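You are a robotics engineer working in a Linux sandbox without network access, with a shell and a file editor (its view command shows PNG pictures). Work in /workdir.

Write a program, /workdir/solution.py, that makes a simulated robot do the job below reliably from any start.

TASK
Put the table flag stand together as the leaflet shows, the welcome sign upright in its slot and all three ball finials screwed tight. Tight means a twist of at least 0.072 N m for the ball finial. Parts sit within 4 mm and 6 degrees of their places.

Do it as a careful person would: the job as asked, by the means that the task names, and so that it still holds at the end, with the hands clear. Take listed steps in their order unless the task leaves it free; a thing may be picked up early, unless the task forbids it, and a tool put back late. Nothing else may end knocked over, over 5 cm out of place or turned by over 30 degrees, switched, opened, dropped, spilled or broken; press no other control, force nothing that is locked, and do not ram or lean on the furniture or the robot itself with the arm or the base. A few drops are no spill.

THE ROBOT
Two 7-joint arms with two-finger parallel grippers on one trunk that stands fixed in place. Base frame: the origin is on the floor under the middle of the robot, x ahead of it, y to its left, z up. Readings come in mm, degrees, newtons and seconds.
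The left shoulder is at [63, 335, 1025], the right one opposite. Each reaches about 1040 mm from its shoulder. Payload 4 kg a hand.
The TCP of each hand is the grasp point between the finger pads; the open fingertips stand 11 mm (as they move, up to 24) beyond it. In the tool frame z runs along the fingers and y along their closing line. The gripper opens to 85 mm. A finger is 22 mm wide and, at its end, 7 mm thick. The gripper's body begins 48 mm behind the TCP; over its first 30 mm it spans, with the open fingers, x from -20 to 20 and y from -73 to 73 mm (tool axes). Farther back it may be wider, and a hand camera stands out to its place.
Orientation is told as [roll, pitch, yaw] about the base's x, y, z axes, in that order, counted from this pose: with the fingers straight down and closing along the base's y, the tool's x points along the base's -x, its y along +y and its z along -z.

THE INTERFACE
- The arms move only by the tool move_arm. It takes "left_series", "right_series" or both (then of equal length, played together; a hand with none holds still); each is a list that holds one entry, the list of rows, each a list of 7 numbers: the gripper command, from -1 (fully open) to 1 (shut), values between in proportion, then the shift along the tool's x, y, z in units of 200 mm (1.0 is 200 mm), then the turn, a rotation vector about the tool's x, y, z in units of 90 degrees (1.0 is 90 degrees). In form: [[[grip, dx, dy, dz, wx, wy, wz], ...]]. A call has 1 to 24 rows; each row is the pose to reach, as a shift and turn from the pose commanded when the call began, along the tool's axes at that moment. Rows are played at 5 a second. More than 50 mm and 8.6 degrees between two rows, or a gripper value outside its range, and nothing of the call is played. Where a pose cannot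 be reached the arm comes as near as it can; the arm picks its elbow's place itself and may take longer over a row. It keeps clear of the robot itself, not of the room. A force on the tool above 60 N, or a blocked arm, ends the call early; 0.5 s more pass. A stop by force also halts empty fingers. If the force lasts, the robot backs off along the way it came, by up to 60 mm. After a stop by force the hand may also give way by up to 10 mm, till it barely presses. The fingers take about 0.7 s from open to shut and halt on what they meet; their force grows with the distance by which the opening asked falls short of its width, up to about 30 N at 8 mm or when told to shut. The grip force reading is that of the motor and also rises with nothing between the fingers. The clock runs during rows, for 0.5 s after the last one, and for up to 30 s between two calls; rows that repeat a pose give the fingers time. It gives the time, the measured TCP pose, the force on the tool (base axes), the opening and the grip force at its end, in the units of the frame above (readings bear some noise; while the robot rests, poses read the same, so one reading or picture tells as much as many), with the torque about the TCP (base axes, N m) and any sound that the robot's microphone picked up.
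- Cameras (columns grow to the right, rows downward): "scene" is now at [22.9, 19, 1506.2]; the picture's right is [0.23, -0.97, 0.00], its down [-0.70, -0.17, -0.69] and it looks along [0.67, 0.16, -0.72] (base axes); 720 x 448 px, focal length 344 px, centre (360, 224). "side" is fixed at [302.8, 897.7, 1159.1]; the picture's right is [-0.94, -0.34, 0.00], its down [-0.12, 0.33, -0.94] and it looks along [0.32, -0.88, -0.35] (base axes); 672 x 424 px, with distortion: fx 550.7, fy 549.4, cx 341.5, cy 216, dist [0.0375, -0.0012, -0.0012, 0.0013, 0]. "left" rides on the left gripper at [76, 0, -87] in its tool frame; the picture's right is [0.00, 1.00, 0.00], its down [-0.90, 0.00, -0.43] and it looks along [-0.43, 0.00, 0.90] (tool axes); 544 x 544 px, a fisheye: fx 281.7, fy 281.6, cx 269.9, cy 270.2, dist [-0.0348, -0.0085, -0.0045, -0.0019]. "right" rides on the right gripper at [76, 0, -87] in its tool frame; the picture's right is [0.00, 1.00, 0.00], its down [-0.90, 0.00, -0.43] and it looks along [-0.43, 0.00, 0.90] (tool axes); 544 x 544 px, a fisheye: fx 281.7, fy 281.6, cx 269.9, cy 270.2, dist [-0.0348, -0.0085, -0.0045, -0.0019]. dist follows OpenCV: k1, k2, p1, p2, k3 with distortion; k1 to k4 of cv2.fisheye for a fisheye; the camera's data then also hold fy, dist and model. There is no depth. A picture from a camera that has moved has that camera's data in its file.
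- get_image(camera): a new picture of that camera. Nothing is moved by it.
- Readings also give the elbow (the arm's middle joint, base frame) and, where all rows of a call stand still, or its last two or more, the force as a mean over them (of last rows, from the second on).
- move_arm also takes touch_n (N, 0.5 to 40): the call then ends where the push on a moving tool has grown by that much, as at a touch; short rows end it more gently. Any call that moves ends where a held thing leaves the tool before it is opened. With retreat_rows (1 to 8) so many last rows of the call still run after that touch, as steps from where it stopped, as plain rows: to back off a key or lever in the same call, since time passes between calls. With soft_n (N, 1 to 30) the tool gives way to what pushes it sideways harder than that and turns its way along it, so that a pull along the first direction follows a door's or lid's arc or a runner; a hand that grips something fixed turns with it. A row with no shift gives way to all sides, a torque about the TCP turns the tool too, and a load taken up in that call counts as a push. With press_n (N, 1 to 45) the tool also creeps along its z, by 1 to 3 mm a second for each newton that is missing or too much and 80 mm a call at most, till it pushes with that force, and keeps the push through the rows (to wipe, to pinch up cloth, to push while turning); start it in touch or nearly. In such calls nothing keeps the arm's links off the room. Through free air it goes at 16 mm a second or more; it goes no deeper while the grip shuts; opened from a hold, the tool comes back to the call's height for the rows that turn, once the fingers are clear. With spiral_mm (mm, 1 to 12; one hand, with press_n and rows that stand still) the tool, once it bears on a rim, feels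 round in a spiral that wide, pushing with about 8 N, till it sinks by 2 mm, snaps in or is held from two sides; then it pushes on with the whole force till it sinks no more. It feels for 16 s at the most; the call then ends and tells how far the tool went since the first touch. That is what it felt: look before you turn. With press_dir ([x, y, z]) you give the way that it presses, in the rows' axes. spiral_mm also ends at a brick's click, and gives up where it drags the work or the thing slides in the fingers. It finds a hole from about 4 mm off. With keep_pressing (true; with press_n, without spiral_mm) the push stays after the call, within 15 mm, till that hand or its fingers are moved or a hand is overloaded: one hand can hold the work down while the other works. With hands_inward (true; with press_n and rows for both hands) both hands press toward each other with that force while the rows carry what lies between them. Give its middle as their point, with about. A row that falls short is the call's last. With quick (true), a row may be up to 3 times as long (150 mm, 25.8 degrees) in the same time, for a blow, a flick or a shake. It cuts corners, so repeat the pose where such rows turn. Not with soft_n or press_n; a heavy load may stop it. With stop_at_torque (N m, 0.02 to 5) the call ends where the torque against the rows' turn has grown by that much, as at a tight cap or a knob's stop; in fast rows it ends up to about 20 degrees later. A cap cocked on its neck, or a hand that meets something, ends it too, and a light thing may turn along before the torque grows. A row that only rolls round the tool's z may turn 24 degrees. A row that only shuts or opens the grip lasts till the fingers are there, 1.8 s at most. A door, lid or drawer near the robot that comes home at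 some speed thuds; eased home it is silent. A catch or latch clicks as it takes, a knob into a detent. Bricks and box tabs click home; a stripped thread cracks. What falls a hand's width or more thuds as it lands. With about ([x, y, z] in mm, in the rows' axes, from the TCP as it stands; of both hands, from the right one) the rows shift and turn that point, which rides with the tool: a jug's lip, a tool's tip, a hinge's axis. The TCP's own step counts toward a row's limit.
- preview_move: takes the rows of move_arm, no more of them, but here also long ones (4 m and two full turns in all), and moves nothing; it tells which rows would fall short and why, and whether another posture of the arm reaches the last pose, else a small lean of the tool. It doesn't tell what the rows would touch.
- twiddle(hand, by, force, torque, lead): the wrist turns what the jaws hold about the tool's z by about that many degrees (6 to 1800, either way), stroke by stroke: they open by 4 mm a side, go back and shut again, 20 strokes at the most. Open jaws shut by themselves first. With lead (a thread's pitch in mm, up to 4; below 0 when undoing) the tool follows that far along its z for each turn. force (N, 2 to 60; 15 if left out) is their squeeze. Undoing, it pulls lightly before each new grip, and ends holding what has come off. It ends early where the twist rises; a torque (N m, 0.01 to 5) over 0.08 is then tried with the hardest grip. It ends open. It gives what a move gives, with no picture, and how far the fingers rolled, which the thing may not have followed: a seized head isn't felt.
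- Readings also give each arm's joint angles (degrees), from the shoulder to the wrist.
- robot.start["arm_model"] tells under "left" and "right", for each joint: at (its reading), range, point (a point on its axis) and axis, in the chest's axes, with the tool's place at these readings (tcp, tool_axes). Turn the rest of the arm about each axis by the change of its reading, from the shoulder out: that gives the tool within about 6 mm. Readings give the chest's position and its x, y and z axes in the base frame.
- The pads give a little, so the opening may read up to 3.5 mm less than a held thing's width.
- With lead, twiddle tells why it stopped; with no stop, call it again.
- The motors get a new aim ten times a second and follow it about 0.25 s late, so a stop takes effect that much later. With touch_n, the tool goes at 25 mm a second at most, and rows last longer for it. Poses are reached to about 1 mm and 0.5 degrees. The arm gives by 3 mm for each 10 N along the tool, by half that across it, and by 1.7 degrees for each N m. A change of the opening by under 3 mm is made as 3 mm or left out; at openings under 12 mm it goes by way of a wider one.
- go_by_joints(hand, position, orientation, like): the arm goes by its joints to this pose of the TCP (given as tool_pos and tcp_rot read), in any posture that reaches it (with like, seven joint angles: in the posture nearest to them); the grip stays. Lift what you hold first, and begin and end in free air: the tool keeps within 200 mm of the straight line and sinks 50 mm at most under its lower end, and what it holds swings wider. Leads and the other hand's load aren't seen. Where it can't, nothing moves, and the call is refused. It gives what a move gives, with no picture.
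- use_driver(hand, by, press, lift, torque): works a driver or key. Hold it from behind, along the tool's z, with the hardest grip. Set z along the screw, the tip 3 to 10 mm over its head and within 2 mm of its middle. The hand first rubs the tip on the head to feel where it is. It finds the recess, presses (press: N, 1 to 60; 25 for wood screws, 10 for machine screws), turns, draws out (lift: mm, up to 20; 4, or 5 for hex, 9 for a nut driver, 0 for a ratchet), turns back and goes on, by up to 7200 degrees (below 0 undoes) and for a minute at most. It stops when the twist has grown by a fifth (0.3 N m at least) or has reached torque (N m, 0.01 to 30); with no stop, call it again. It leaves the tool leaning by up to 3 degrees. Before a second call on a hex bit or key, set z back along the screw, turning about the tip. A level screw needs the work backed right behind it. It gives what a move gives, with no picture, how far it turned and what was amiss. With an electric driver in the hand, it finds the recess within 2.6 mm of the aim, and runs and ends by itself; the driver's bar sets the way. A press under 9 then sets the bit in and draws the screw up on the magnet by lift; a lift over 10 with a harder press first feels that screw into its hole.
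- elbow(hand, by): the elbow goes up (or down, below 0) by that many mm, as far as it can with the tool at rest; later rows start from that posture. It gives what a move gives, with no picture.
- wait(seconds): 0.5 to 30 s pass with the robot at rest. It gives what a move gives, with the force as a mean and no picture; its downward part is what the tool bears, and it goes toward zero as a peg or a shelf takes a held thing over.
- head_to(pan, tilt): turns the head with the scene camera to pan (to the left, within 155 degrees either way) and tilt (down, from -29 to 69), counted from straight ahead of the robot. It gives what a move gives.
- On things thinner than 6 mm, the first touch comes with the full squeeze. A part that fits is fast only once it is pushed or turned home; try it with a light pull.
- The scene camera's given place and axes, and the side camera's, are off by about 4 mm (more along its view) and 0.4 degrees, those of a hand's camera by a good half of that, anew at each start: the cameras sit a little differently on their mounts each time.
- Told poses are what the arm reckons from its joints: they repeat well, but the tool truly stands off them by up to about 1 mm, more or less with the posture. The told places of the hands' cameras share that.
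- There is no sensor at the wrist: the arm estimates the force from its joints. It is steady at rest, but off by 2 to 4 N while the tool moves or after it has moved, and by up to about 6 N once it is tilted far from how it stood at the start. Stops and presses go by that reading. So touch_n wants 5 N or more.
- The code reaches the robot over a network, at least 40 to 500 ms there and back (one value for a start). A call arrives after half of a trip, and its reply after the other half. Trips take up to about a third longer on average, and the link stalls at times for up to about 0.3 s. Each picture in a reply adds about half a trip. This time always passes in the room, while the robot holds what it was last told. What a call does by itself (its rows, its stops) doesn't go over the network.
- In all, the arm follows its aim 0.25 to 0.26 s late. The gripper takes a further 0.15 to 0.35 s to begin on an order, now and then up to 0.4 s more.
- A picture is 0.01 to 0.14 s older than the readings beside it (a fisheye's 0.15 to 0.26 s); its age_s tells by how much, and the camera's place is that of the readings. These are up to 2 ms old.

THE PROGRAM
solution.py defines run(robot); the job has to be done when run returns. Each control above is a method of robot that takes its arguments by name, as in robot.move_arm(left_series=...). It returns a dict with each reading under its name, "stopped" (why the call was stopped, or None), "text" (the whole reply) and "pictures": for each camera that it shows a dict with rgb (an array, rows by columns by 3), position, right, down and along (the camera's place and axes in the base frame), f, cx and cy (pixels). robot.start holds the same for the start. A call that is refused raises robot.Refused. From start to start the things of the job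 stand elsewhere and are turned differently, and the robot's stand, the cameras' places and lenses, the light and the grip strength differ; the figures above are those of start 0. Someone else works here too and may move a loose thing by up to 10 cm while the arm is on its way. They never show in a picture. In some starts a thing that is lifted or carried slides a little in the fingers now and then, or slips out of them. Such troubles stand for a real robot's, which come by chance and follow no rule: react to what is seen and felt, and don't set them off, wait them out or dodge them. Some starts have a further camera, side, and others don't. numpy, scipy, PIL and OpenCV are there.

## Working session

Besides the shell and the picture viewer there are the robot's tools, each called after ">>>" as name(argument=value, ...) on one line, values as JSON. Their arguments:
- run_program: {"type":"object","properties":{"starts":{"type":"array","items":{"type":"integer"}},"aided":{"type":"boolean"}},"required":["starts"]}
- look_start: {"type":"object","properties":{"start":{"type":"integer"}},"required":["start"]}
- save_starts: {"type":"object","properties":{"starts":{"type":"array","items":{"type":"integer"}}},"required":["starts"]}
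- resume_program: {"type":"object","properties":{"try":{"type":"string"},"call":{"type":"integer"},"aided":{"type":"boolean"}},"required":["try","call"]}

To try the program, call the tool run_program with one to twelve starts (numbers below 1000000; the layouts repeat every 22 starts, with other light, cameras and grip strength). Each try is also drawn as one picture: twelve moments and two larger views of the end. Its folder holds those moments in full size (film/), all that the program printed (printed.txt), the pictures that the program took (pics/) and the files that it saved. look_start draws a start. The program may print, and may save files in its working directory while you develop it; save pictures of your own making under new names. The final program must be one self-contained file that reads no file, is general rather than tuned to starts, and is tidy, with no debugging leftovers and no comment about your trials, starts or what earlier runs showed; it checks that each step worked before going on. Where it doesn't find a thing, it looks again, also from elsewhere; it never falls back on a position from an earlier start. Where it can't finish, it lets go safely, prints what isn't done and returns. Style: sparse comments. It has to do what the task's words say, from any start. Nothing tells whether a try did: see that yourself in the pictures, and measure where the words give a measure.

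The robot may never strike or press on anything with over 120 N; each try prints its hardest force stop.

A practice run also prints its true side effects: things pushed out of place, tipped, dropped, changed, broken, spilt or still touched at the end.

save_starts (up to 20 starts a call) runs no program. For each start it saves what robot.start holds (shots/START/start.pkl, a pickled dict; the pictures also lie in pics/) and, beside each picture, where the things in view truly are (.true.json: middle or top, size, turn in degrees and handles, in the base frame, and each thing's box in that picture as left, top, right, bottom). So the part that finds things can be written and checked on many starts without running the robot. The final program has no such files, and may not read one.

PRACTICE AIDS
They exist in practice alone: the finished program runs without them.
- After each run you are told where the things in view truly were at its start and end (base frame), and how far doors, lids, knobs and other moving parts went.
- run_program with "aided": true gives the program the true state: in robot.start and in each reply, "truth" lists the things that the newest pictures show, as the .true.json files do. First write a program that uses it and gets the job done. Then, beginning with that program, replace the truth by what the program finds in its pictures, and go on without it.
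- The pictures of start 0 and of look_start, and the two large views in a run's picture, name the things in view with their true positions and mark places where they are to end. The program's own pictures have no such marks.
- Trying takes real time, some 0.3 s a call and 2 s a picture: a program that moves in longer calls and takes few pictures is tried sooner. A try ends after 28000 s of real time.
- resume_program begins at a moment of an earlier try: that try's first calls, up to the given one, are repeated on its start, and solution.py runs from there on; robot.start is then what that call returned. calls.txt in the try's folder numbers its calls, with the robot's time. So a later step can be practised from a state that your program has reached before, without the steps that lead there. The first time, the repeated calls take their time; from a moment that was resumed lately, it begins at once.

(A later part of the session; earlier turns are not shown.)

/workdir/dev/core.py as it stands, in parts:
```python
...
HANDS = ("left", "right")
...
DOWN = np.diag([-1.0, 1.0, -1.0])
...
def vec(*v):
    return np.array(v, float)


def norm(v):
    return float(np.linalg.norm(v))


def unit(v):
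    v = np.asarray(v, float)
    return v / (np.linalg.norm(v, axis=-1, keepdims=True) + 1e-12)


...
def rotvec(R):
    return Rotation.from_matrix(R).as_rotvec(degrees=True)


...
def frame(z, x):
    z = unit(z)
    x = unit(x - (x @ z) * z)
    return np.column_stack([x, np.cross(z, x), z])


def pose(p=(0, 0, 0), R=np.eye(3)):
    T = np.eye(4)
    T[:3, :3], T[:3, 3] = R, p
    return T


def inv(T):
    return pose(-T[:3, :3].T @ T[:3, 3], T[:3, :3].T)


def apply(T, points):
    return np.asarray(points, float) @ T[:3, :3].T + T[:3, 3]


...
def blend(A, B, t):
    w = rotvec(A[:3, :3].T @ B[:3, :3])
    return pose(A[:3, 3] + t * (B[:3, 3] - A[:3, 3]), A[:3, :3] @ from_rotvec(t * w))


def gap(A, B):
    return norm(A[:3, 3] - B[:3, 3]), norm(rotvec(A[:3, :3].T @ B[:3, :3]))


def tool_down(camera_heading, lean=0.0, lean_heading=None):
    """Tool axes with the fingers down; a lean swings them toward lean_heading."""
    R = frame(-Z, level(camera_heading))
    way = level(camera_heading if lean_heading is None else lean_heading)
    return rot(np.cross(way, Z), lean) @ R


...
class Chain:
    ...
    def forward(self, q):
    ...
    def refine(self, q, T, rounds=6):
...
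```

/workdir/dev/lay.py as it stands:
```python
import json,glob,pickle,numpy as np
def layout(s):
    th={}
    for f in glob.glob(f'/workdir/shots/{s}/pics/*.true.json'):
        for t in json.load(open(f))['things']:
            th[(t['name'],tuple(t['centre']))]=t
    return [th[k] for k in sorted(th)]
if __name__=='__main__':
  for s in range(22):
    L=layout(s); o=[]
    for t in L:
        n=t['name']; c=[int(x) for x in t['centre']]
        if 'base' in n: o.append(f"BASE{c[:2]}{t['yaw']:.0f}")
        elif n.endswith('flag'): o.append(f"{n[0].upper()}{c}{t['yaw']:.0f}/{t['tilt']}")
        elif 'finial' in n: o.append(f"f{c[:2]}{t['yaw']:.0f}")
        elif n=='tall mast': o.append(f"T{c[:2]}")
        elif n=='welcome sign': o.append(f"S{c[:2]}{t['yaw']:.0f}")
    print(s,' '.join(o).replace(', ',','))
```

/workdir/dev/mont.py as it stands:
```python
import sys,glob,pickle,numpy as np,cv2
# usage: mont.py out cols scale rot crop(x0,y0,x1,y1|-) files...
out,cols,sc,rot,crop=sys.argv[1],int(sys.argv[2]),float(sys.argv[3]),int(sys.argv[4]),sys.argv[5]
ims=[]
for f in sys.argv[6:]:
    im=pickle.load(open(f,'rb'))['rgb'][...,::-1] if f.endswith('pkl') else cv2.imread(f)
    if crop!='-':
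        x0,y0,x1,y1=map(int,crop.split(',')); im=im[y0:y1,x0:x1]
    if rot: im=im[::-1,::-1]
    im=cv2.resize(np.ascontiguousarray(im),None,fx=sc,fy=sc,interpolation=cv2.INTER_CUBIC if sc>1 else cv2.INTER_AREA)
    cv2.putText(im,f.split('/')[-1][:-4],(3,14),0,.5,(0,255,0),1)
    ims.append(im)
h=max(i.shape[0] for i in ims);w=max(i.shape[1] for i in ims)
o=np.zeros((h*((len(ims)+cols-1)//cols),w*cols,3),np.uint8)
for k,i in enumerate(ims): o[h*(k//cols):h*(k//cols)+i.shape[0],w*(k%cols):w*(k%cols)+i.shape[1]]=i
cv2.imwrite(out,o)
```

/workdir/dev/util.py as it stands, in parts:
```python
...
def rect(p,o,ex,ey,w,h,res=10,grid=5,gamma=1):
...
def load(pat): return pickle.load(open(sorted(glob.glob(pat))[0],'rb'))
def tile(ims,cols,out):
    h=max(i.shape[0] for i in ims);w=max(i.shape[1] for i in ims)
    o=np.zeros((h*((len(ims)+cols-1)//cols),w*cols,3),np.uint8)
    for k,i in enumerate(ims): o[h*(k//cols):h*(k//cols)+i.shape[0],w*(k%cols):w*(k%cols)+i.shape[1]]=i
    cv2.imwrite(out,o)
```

View /tmp/m.png

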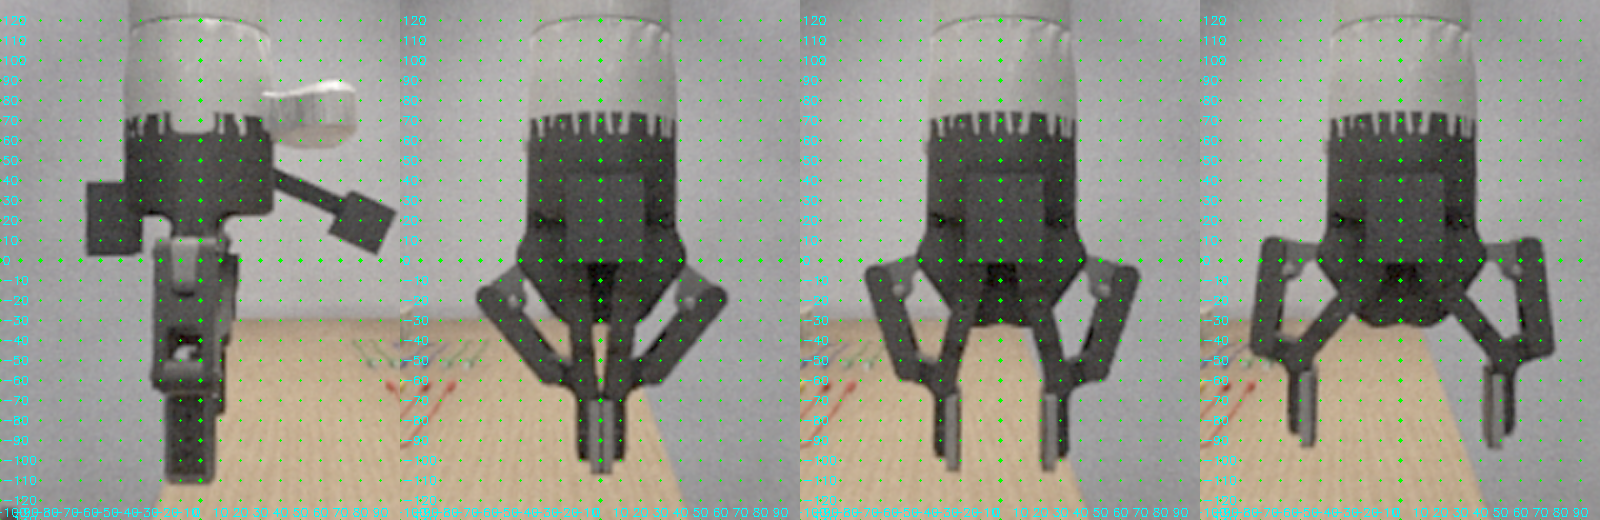

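```bash
cd /workdir && python dev/mont.py /tmp/m.png 3 1 0 - runs/018_start6/snap_016*.pkl runs/018_start6/snap_015*.pkl runs/018_start6/snap_003*.pkl
```

```text
(no output)
```

View /tmp/m.png

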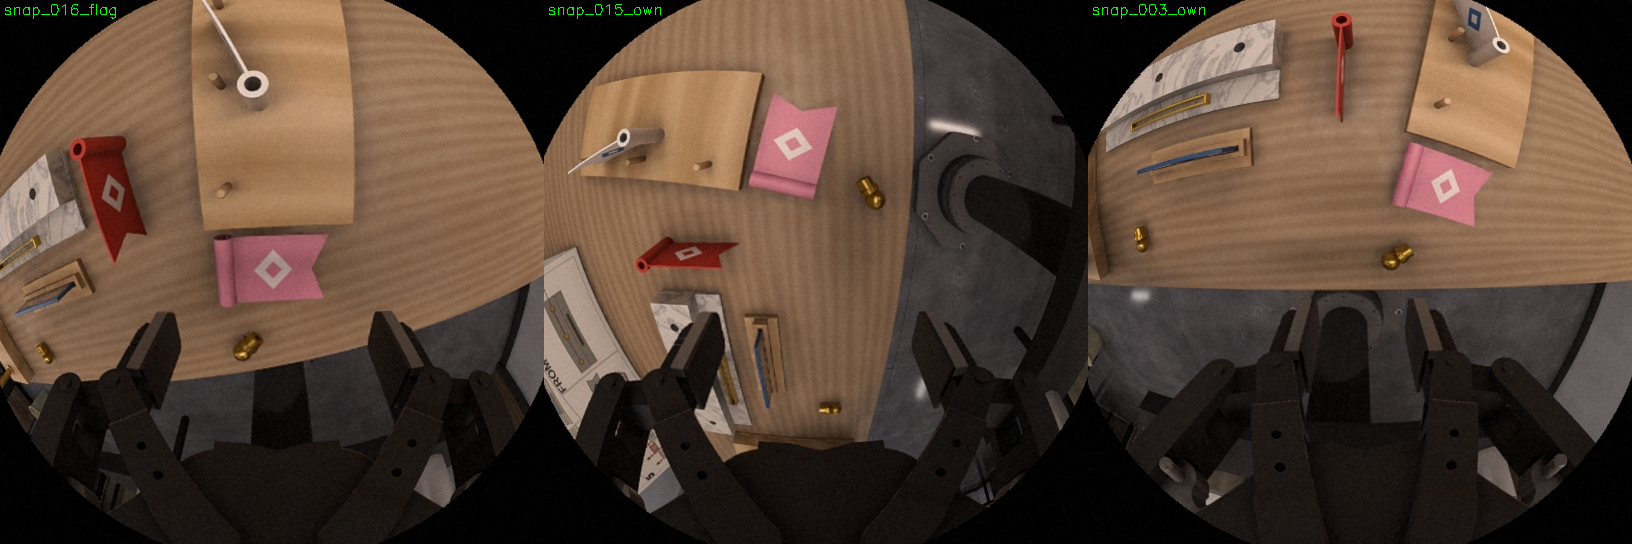

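```bash
cd /workdir && df -h . | tail -1; python - <<'EOF'
import sys; sys.path.insert(0,'dev')
import numpy as np
from lay import layout
for s in range(22):
    L={t['name']:t for t in layout(s)}
    b=L['flag stand base']; l=L.get('leaflet'); f=L.get('flag holder'); m=L.get('mast holder')
    print(s,b['centre'][:2],l and (l['centre'],l['size'],l['yaw'],l['tilt'],l['foot_top_z']),f and (f['centre'][:2],f['yaw']))
import pickle
d=pickle.load(open('shots/0/start.pkl','rb'))
print({k:(type(v).__name__) for k,v in d['pictures']['left'].items()}, [k for k in d if k not in('pictures',)])
EOF
cat > /tmp/a.py <<'EOF'
import sys; sys.path.insert(0,'dev')
from util import *
ims=[]
for s in (3,12,13,16):
    d=pickle.load(open(f'shots/{s}/start.pkl','rb'))
    ims.append(rect(d['pictures']['scene'],(780,-100,740),(0,-1,0),(1,0,0),1500,650,res=.5,grid=0))
tile(ims,2,'/tmp/m.png')
EOF
python /tmp/a.py
```

```text
/dev/vda        252G  1.8G   80G   3% /
0 [752.0, 181.0] None ([694.0, -45.0], -96.0)
1 [738.0, 81.0] None ([754.0, -187.0], -99.0)
2 [742.0, 93.0] None ([655.0, -113.0], -90.0)
3 [737.0, 83.0] None ([641.0, -127.0], -90.0)
4 [739.0, 78.0] None ([639.0, -138.0], -83.0)
5 [714.0, 102.0] None ([668.0, -104.0], -96.0)
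6 [718.0, 127.0] None ([732.0, -169.0], -102.0)
7 [712.0, 164.0] None ([735.0, -127.0], -92.0)
8 [753.0, 43.0] None ([690.0, -212.0], -95.0)
9 [726.0, 119.0] None ([698.0, -136.0], -102.0)
10 [737.0, 129.0] None ([662.0, -152.0], -95.0)
11 [749.0, 96.0] None ([627.0, -98.0], -92.0)
12 [706.0, -6.0] None ([669.0, -206.0], -87.0)
13 [738.0, 30.0] None ([649.0, -242.0], -87.0)
14 [708.0, 44.0] None ([701.0, -176.0], -89.0)
15 [745.0, 138.0] None ([659.0, -93.0], -76.0)
16 [707.0, 31.0] None ([630.0, -235.0], -112.0)
17 [720.0, 113.0] None ([675.0, -119.0], -96.0)
18 [747.0, 163.0] None ([684.0, -94.0], -72.0)
19 [728.0, 206.0] None ([656.0, -8.0], -90.0)
20 [719.0, 47.0] None ([655.0, -162.0], -90.0)
21 [733.0, 84.0] None ([655.0, -112.0], -90.0)
{'position': 'ndarray', 'right': 'ndarray', 'down': 'ndarray', 'along': 'ndarray', 'f': 'float', 'cx': 'float', 'cy': 'float', 'fy': 'float', 'dist': 'ndarray', 'model': 'str', 'age_s': 'float', 'rgb': 'ndarray'} ['stopped', 'text', 'clock', 'left_tool_pos', 'left_tcp_rot', 'left_wrist_force', 'left_torque', 'left_opening', 'left_finger_force', 'left_joint angles', 'left_elbow', 'right_tool_pos', 'right_tcp_rot', 'right_wrist_force', 'right_torque', 'right_opening', 'right_finger_force', 'right_joint angles', 'right_elbow', 'chest position', 'chest axes', 'head pan, tilt', 'arm_model']
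```

View /tmp/m.png

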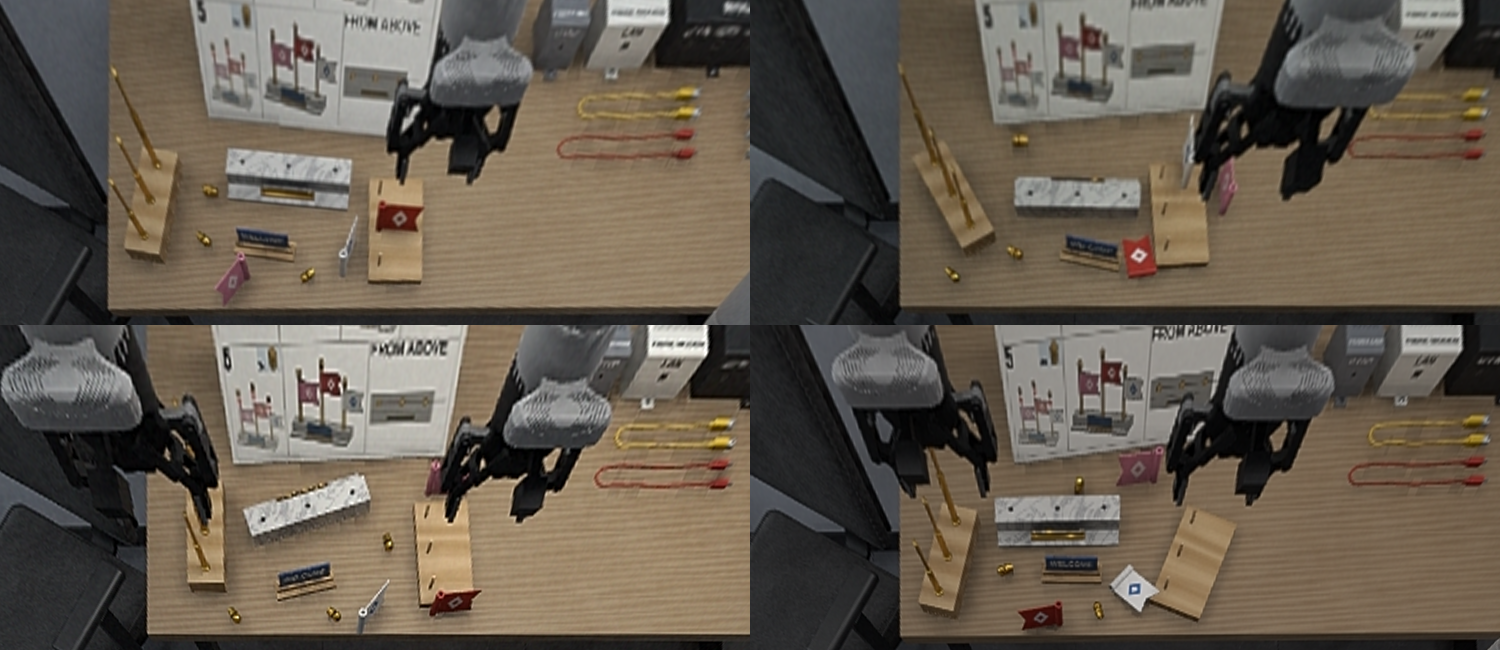

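```bash
cd /workdir && cp dev/core.py dev/a_core.py && cat > dev/b_boxes.py <<'EOF'


# ------------------------------------------------------------------- boxes

def box(x, y, z):
    """An oriented box: a pose whose last row holds the half sizes."""
    low, high = np.sort(np.array([x, y, z], float)).T
    B = pose((low + high) / 2)
    B[3, :3] = (high - low) / 2
    return B


def placed(T, boxes):
    out = np.array(boxes, float).reshape(-1, 4, 4)
    out[:, :3] = T[:3, :3] @ out[:, :3]
    out[:, :3, 3] += T[:3, 3]
    return out


def grid(*axes):
    return np.stack(np.meshgrid(*axes, indexing="ij"), -1).reshape(-1, len(axes))


def beads(boxes):
    """Spheres (x, y, z, radius) that fill the boxes."""
    out = [np.empty((0, 4))]
    for B in boxes:
        radius = B[3, :3].min()
        room = B[3, :3] - radius
        counts = np.ceil(2 * room / max(1.3 * radius, 6) - 0.05).astype(int) + 1
        P = apply(B, grid(*[np.linspace(-r, r, n) for r, n in zip(room, counts)]))
        out.append(np.column_stack([P, np.full(len(P), radius)]))
    return np.vstack(out)


def carried(T, spheres):
    """The spheres at each of the poses T."""
    P = spheres[:, :3] @ T[:, :3, :3].transpose(0, 2, 1) + T[:, None, :3, 3]
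    return np.concatenate([P, np.broadcast_to(spheres[:, 3:], (*P.shape[:2], 1))], 2)


def clearance(spheres, boxes, enough=40.0):
    """Least distance to the boxes for each row of spheres; below 0 inside one."""
    S = spheres.reshape(-1, 4)
    least = np.full(len(S), enough)
    for B in boxes:
        reach = np.abs(B[:3, :3]) @ B[3, :3] + enough
        near = np.flatnonzero(np.abs(S[:, 2] - B[2, 3]) < reach[2] + S[:, 3])
        near = near[(np.abs(S[near, :2] - B[:2, 3]) < reach[:2] + S[near, 3:]).all(1)]
        out = np.abs((S[near, :3] - B[:3, 3]) @ B[:3, :3]) - B[3, :3]
        d = np.linalg.norm(np.maximum(out, 0), axis=1) + np.minimum(out.max(1), 0)
        least[near] = np.minimum(least[near], d - S[near, 3])
    return least.reshape(spheres.shape[:2]).min(1, initial=enough)


def hidden(eye, points, boxes, slack=0.3):
    """Which of the points lie behind a box as seen from eye."""
    R, half = boxes[:, :3, :3], boxes[:, None, 3, :3]
    origin = (eye - boxes[:, None, :3, 3]) @ R
    way = (points - eye) @ R + 1e-9
    a, b = (-half - origin) / way, (half - origin) / way
    enter, leave = np.minimum(a, b).max(2), np.maximum(a, b).min(2)
    end = 1 - slack / np.linalg.norm(points - eye, axis=1)
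    return ((enter < leave) & (enter > 0) & (enter < end)).any(0)


def fingertip(opening):
    """How far the fingers end beyond the TCP."""
    return np.sqrt(57.15 ** 2 - (opening / 2 - 4.9) ** 2) - 32.05


def hand_boxes(opening):
    inner, tip = opening / 2, fingertip(opening)
    outer = 63 + 0.13 * opening
    fingers = [((-11, 11), (inner, inner + 7), (tip - 37, tip)),
               ((-11, 11), (inner, inner + 13), (tip - 44, tip - 6)),
               ((-19, 19), (inner + 2, inner + 31), (tip - 68, tip - 42)),
               ((-19, 19), (inner + 8, (inner + 31 + outer) / 2), (tip - 82, tip - 55)),
               ((-19, 19), (25, outer), (-78 - 0.15 * opening, -52))]
    return np.array([box(x, side * np.array(y), z) for x, y, z in fingers for side in (1, -1)] + [
        box((-20, 20), (-42, 42), (-104, -48)), box((-38, 38), (-38, 38), (-225, -98)),
        box((-47, 47), (-47, 47), (-356, -190)), box((-58, -28), (-20, 20), (-121, -81)),
        box((35, 79), (-46, 46), (-170, -134)), box((35, 68), (-6, 6), (-124, -103)),
        box((65, 99), (-16, 16), (-116, -82))])


def hand_beads(opening):
    boxes = hand_boxes(opening)
    corners = [apply(B, grid((-1, 1), (-1, 1), (1,)) * B[3, :3]) for B in boxes[:4]]
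    return np.vstack([beads(boxes), np.pad(np.vstack(corners), ((0, 0), (0, 1)))])
EOF
cat > dev/d_motion.py <<'EOF'


# ------------------------------------------------------------------ motion

class Trouble(Exception):
    pass


class Arm:
    def __init__(self, rig, side):
        self.rig, self.side = rig, side
        self.out = 1 if side == "left" else -1
        self.chain = Chain(rig.now["arm_model"][side], vec(*rig.now["chest position"]))
        self.grip = 1 - 2 * min(self.opening, 85) / 85
        self.load, self.in_hand = None, None

    @property
    def T(self):
        R = Rotation.from_euler("xyz", self.rig.now[self.side + "_tcp_rot"], degrees=True)
        return pose(self.rig.now[self.side + "_tool_pos"], R.as_matrix() @ DOWN)

    @property
    def q(self):
        return vec(*self.rig.now[self.side + "_joint angles"])

    @property
    def opening(self):
        return max(0.0, self.rig.now[self.side + "_opening"])

    @property
    def other(self):
        return self.rig.arms[self.side == "left"]

    def boxes(self, T=None, q=None, opening=None):
        """The hand's and the links' boxes, as they stand or at another posture."""
        T, q = (self.T, self.q) if T is None else (T, q)
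        joints = self.chain.forward(q[None])[2][0, 1::2]
        links = [placed(pose(a, frame(b - a, Z + 0.01)), box((-48, 48), (-48, 48), (-45, norm(b - a) + 45)))
                 for a, b in zip(joints, joints[1:])]
        return np.concatenate([placed(T, hand_boxes(self.opening if opening is None else opening)), *links])

    def link_room(self, q, boxes):
        shoulder, elbow, wrist = self.chain.forward(q)[2][:, 1::2, None].transpose(1, 0, 2, 3)
        t = np.linspace(0, 1, 7)[:, None]
        P = np.concatenate([elbow + 0.6 * t * (shoulder - elbow), elbow + t * (wrist - elbow)], 1)
        return clearance(np.pad(P, ((0, 0), (0, 0), (0, 1)), constant_values=52), boxes)

    def poses(self, q):
        p, R = self.chain.forward(q)[:2]
        T = np.tile(np.eye(4), (len(q), 1, 1))
        T[:, :3, :3], T[:, :3, 3] = R, p
        return T

    def in_reach(self, T, slack=0.0):
        wrist = T[..., :3, 3] - self.chain.hand * T[..., :3, 2]
        d = np.linalg.norm(wrist - self.chain.shoulder, axis=-1)
        return (d > 360) & (d < self.chain.upper + self.chain.fore - 11 - slack)

    def postures(self, path, boxes):
        """Postures at the path's first pose from which the rest can be followed, best first."""
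        start = q = self.chain.postures(path[0])
        margin, room = np.full(len(q), 180.0), np.full(len(q), 180.0)
        for T in path:
            if not len(q):
                break
            q, err = self.chain.refine(q, T, 5)
            margin = np.minimum(margin, self.chain.margin(q))
            room = np.minimum(room, self.link_room(q, boxes))
            good = (err < 1) & (margin > 7) & (room > 15)
            start, q, margin, room = start[good], q[good], margin[good], room[good]
        if not len(q):
            return start
        elbow = self.chain.forward(start)[2][:, 3]
        cost = (0.1 * np.abs(start - self.q).sum(1) + 3 * np.maximum(0, 30 - margin) - room
                - 0.08 * elbow[:, 2] + 0.2 * np.maximum(0, 230 - self.out * elbow[:, 1]))
        return start[np.argsort(cost)]

    def route(self, goal, boxes, rng):
        """Joint waypoints to goal: the straight way, or one bowed upward and back."""
        spheres = hand_beads(self.opening)
        if self.load:
            spheres = np.vstack([spheres, carried(self.in_hand[None], beads(self.load.shape.boxes))[0]])

        def room(q):
            return np.minimum(clearance(carried(self.poses(q), spheres), boxes), self.link_room(q, boxes))

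        ends = room(np.array([self.q, goal])) - 1.5
        for i in range(40):
            way = [self.q, goal]
            if i:
                first, last = rng.choice([0, 0.15, 0.3], 2)
                q = self.q + vec(first, 0.5, 1 - last)[:, None] * (goal - self.q)
                T = self.poses(q)
                bow = rng.uniform((-1, -0.5, 0.4), (0.1, 0.5, 1)) * min(60 + 15 * i, 260)
                T[:, :3, 3] += bow + rng.normal(0, i, (3, 3))
                q[1] += rng.normal(0, max(0, i - 15), 7)
                q = np.clip(self.chain.refine(q, T, 4)[0], self.chain.low + 5, self.chain.high - 5)
                way = [self.q, *q, goal]
            q = np.vstack([np.linspace(a, b, int(np.abs(b - a).max() / 2) + 3) for a, b in zip(way, way[1:])])
            tcp = self.chain.forward(q)[0]
            need = np.minimum.reduce([np.full(len(q), 18.0)] + [
                end + 0.12 * np.linalg.norm(tcp - at, axis=1) for end, at in zip(ends, tcp[[0, -1]])])
            if (room(q[::4]) >= need[::4]).all() and (room(q) >= need).all():
                return way
        return None

    def travel(self, postures, boxes):
        rng = np.random.default_rng(len(postures))
        for goal in postures[:4]:
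            way = self.route(goal, boxes, rng)
            try:
                if way:
                    for a, b in zip(way, way[1:]):
                        self.by_joints(a, b)
                    return True
            except self.rig.robot.Refused:
                continue
        return False

    def by_joints(self, a, b):
        tcp = self.chain.forward(np.linspace(a, b, 9))[0]
        if (np.linalg.norm(tcp - np.linspace(tcp[0], tcp[-1], 9), axis=1).max() > 110
                or tcp[:, 2].min() < tcp[[0, -1], 2].min() - 25):
            self.by_joints(a, (a + b) / 2)
            return self.by_joints((a + b) / 2, b)
        T = self.poses(b[None])[0]
        angles = Rotation.from_matrix(T[:3, :3] @ DOWN).as_euler("xyz", degrees=True)
        reply = self.rig.call("go_by_joints", hand=self.side, position=T[:3, 3].tolist(),
                              orientation=angles.tolist(), like=b.tolist())
        if reply["stopped"]:
            raise Trouble(reply["stopped"])

    def play(self, steps, **options):
        """One call through (pose, grip) steps, counted from where the tool stands."""
        back = inv(self.T)
        rows = [[float(v) for v in (grip, *(back @ T)[:3, 3] / 200, *rotvec((back @ T)[:3, :3]) / 90)]
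                for T, grip in steps]
        self.grip = steps[-1][1]
        return self.rig.call("move_arm", **{self.side + "_series": [rows]}, **options)["stopped"]

    def follow(self, path, step=25.0, **options):
        poses = []
        for A, B in zip([self.T, *path], path):
            shift, turn = gap(A, B)
            n = int(max(shift / step, turn / 8)) + 1
            poses += [blend(A, B, (i + 1) / n) for i in range(n)]
        for i in range(0, len(poses), 24):
            stopped = self.play([(T, self.grip) for T in poses[i:i + 24]], **options)
            if stopped:
                return stopped
        return None

    def open_to(self, opening):
        return self.play([(self.T, float(np.clip(1 - 2 * opening / 85, -1, 1)))])


class Rig:
    def __init__(self, robot):
        self.robot, self.now = robot, dict(robot.start)
        self.arms = [Arm(self, side) for side in HANDS]

    def call(self, name, **arguments):
        reply = getattr(self.robot, name)(**arguments)
        self.now.update(reply)
        return reply
EOF
cat > dev/collect.py <<'EOF'

import pickle,time
TRUNK=box((-200,110),(-250,250),(0,1560)); TABLETOP=box((470,1300),(-1500,700),(700,740))
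CAM=vec(76,0,-87); LOOK=unit(vec(-.43,0,.903))
def run(robot):
    rig=Rig(robot); L,R=rig.arms; n=[0]; truth={}
    def note(tr):
        for t in tr or []: truth[(t['name'],tuple(t['centre']))]=t
    note(robot.start['truth'])
    def world(a):
        B=[TRUNK,TABLETOP,box((840,1100),(-300,500),(740,1020)),box((480,860),(-330,520),(740,812))]
        for t in truth.values():
            if 'mast' in t['name'] and 'holder' not in t['name']:
                c=t['centre']; B.append(box((c[0]-9,c[0]+9),(c[1]-9,c[1]+9),t['foot_top_z']))
        return np.concatenate([B,a.other.boxes()])
    def snap(a,tag):
        r=robot.get_image(camera=a.side); note(r['truth'])
        pickle.dump(dict(pic=r['pictures'][a.side],side=a.side,now={k:v for k,v in rig.now.items() if k not in('pictures','text','truth')},truth=list(truth.values())),open(f'snap_{n[0]:03d}_{tag}.pkl','wb')); n[0]+=1
    def go(a,T):
        W=world(a)
        if not a.in_reach(T) or clearance(carried(T[None],hand_beads(85)),W)[0]<15: return False
        t=time.time(); P=a.postures([T],W); c=rig.now['clock']; q0=a.q
        ok=len(P) and a.travel(P,W)
        if ok: print(a.side,'dq %.0f'%np.abs(a.q-q0).max(),'t %.1f'%(rig.now['clock']-c),'qerr %.1f'%np.abs(P[:4]-a.q).max(1).min(),np.round(gap(T,a.T),1),'real %.1f'%(time.time()-t))
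        else: print('fail',a.side,T[:3,3],len(P))
        return ok
    def view(target,dist,R): return pose(vec(*target)-R@(CAM+dist*LOOK),R)
    def rest(a): go(a,pose((430,a.out*450,1050),tool_down(0,10)))
    rest(R)
    for a,ys in ((L,(420,200)),(R,(-20,-240))):
        for x,y in ((560,ys[0]),(560,ys[1]),(740,ys[1]),(740,ys[0]))[::a.out]:
            go(a,view((x,y,740),340,tool_down(0,25))); snap(a,'survey')
        rest(a)
    rng=np.random.default_rng(int(abs(rig.now['left_elbow'][0]*10)))
    things=sorted([t for t in truth.values() if 'holder' not in t['name'] and 'leaflet' not in t['name'] and 'short' not in t['name']],key=lambda t:t['centre'][1])
    last=None
    for t in things:
        c=vec(*t['centre']); a=L if c[1]>20 else R
        if last and last is not a: rest(last)
        last=a
        for k in range(2 if t['name'].endswith('flag') or 'base' in t['name'] else 1):
            for tries in range(60):
                h=rng.uniform(-70,70); lean=rng.uniform(10,35) if k==0 else rng.uniform(45,65)
                if go(a,view(c,rng.uniform(190,230)+tries,tool_down(h,lean))): snap(a,t['name'].replace(' ','_')); break
EOF
cat dev/a_core.py dev/b_boxes.py dev/d_motion.py dev/collect.py > solution.py; python -c "
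import solution as s
print(len(s.hand_beads(40)))"
```

```text
151
```

>>> run_program(starts=[0], aided=true)

```text
start 0: the program ran to its end; ended at 150 s after 68 calls; force stops 0; side effects: none; picture: runs/019_start0/film.png
truly, at the start (base frame, mm): flag stand base middle [752.0, 181.0, 755.0], turned -94.0 degrees; short mast middle [585.0, 360.0, 816.0], turned 0.0 degrees; pink flag middle [557.0, 260.0, 767.0], turned 175.0 degrees; tall mast middle [725.0, 360.0, 833.0], turned 0.0 degrees; red flag middle [637.0, -78.0, 755.0], turned 66.0 degrees; short mast middle [655.0, 360.0, 816.0], turned 0.0 degrees; white flag middle [782.0, 5.0, 767.0], turned -96.0 degrees; welcome sign middle [628.0, 130.0, 766.0], turned -122.0 degrees; ball finial middle [532.0, 214.0, 749.0], turned -94.0 degrees; ball finial middle [636.0, 435.0, 749.0], turned -5.0 degrees; ball finial middle [544.0, 155.0, 749.0], turned -127.0 degrees; mast holder middle [655.0, 360.0, 754.0], turned -90.0 degrees; flag holder middle [694.0, -45.0, 761.0], turned -96.0 degrees; sign holder middle [628.0, 130.0, 748.0], turned -122.0 degrees
truly, at the end (base frame, mm): flag stand base middle [752.0, 181.0, 755.0], turned -94.0 degrees; short mast middle [585.0, 360.0, 816.0], turned 0.0 degrees; pink flag middle [557.0, 260.0, 767.0], turned 175.0 degrees; tall mast middle [725.0, 360.0, 833.0], turned 0.0 degrees; red flag middle [637.0, -78.0, 755.0], turned 66.0 degrees; short mast middle [655.0, 360.0, 816.0], turned 0.0 degrees; white flag middle [782.0, 5.0, 767.0], turned -96.0 degrees; welcome sign middle [628.0, 130.0, 766.0], turned -122.0 degrees; ball finial middle [532.0, 214.0, 749.0], turned -94.0 degrees; ball finial middle [636.0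, 435.0, 749.0], turned -5.0 degrees; ball finial middle [544.0, 155.0, 749.0], turned -127.0 degrees; mast holder middle [655.0, 360.0, 754.0], turned -90.0 degrees; sign holder middle [628.0, 130.0, 748.0], turned -122.0 degrees
right dq 119 t 6.8 qerr 3.3 [0.7 0.1] real 3.6
left dq 169 t 9.3 qerr 1.4 [0.7 0.3] real 4.4
left dq 72 t 4.6 qerr 1.9 [0.7 0.3] real 2.0
left dq 34 t 2.5 qerr 0.7 [0.8 0.3] real 1.2
left dq 30 t 2.6 qerr 0.7 [0.5 0.1] real 1.1
left dq 40 t 2.8 qerr 3.6 [0.6 0.2] real 1.6
right dq 76 t 4.6 qerr 0.7 [0.1 0.1] real 2.3
right dq 28 t 2.4 qerr 3.2 [0.5 0.1] real 1.1
right dq 34 t 2.6 qerr 1.0 [0.3 0.4] real 1.1
right dq 44 t 3.3 qerr 1.9 [0.3 0.3] real 1.5
right dq 89 t 5.4 qerr 2.4 [0.4 0.2] real 2.4
right dq 74 t 4.1 qerr 0.2 [0.4 0.2] real 2.2
right dq 150 t 11.8 qerr 2.4 [0.4 0.2] real 6.5
right dq 109 t 8.9 qerr 2.7 [0.8 0.4] real 4.1
right dq 100 t 8.6 qerr 3.0 [0.8 0.2] real 4.0
right dq 133 t 8.6 qerr 1.8 [0.4 0.4] real 3.9
left dq 125 t 7.1 qerr 2.0 [0.3 0.4] real 3.1
left dq 96 t 5.9 qerr 1.6 [0.3 0.2] real 2.6
left dq 52 t 3.5 qerr 1.6 [0.5 0.3] real 1.5
left dq 85 t 7.7 qerr 1.5 [0.6 0.3] real 4.1
left dq 84 t 5.3 qerr 2.7 [0.5 0.3] real 2.4
left dq 72 t 4.8 qerr 3.8 [0.9 0.1] real 2.7
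left dq 41 t 6.4 qerr 3.7 [0.5 0.2] real 2.8
left dq 60 t 7.6 qerr 2.9 [0.5 0.1] real 3.5
left dq 140 t 12.6 qerr 1.2 [0.7 0.4] real 6.9
```

```bash
cd /workdir && sed -i "s/        if ok: print(a.side.*/        if ok: pass/" dev/collect.py && cat dev/a_core.py dev/b_boxes.py dev/d_motion.py dev/collect.py > solution.py
```

```text
(no output)
```

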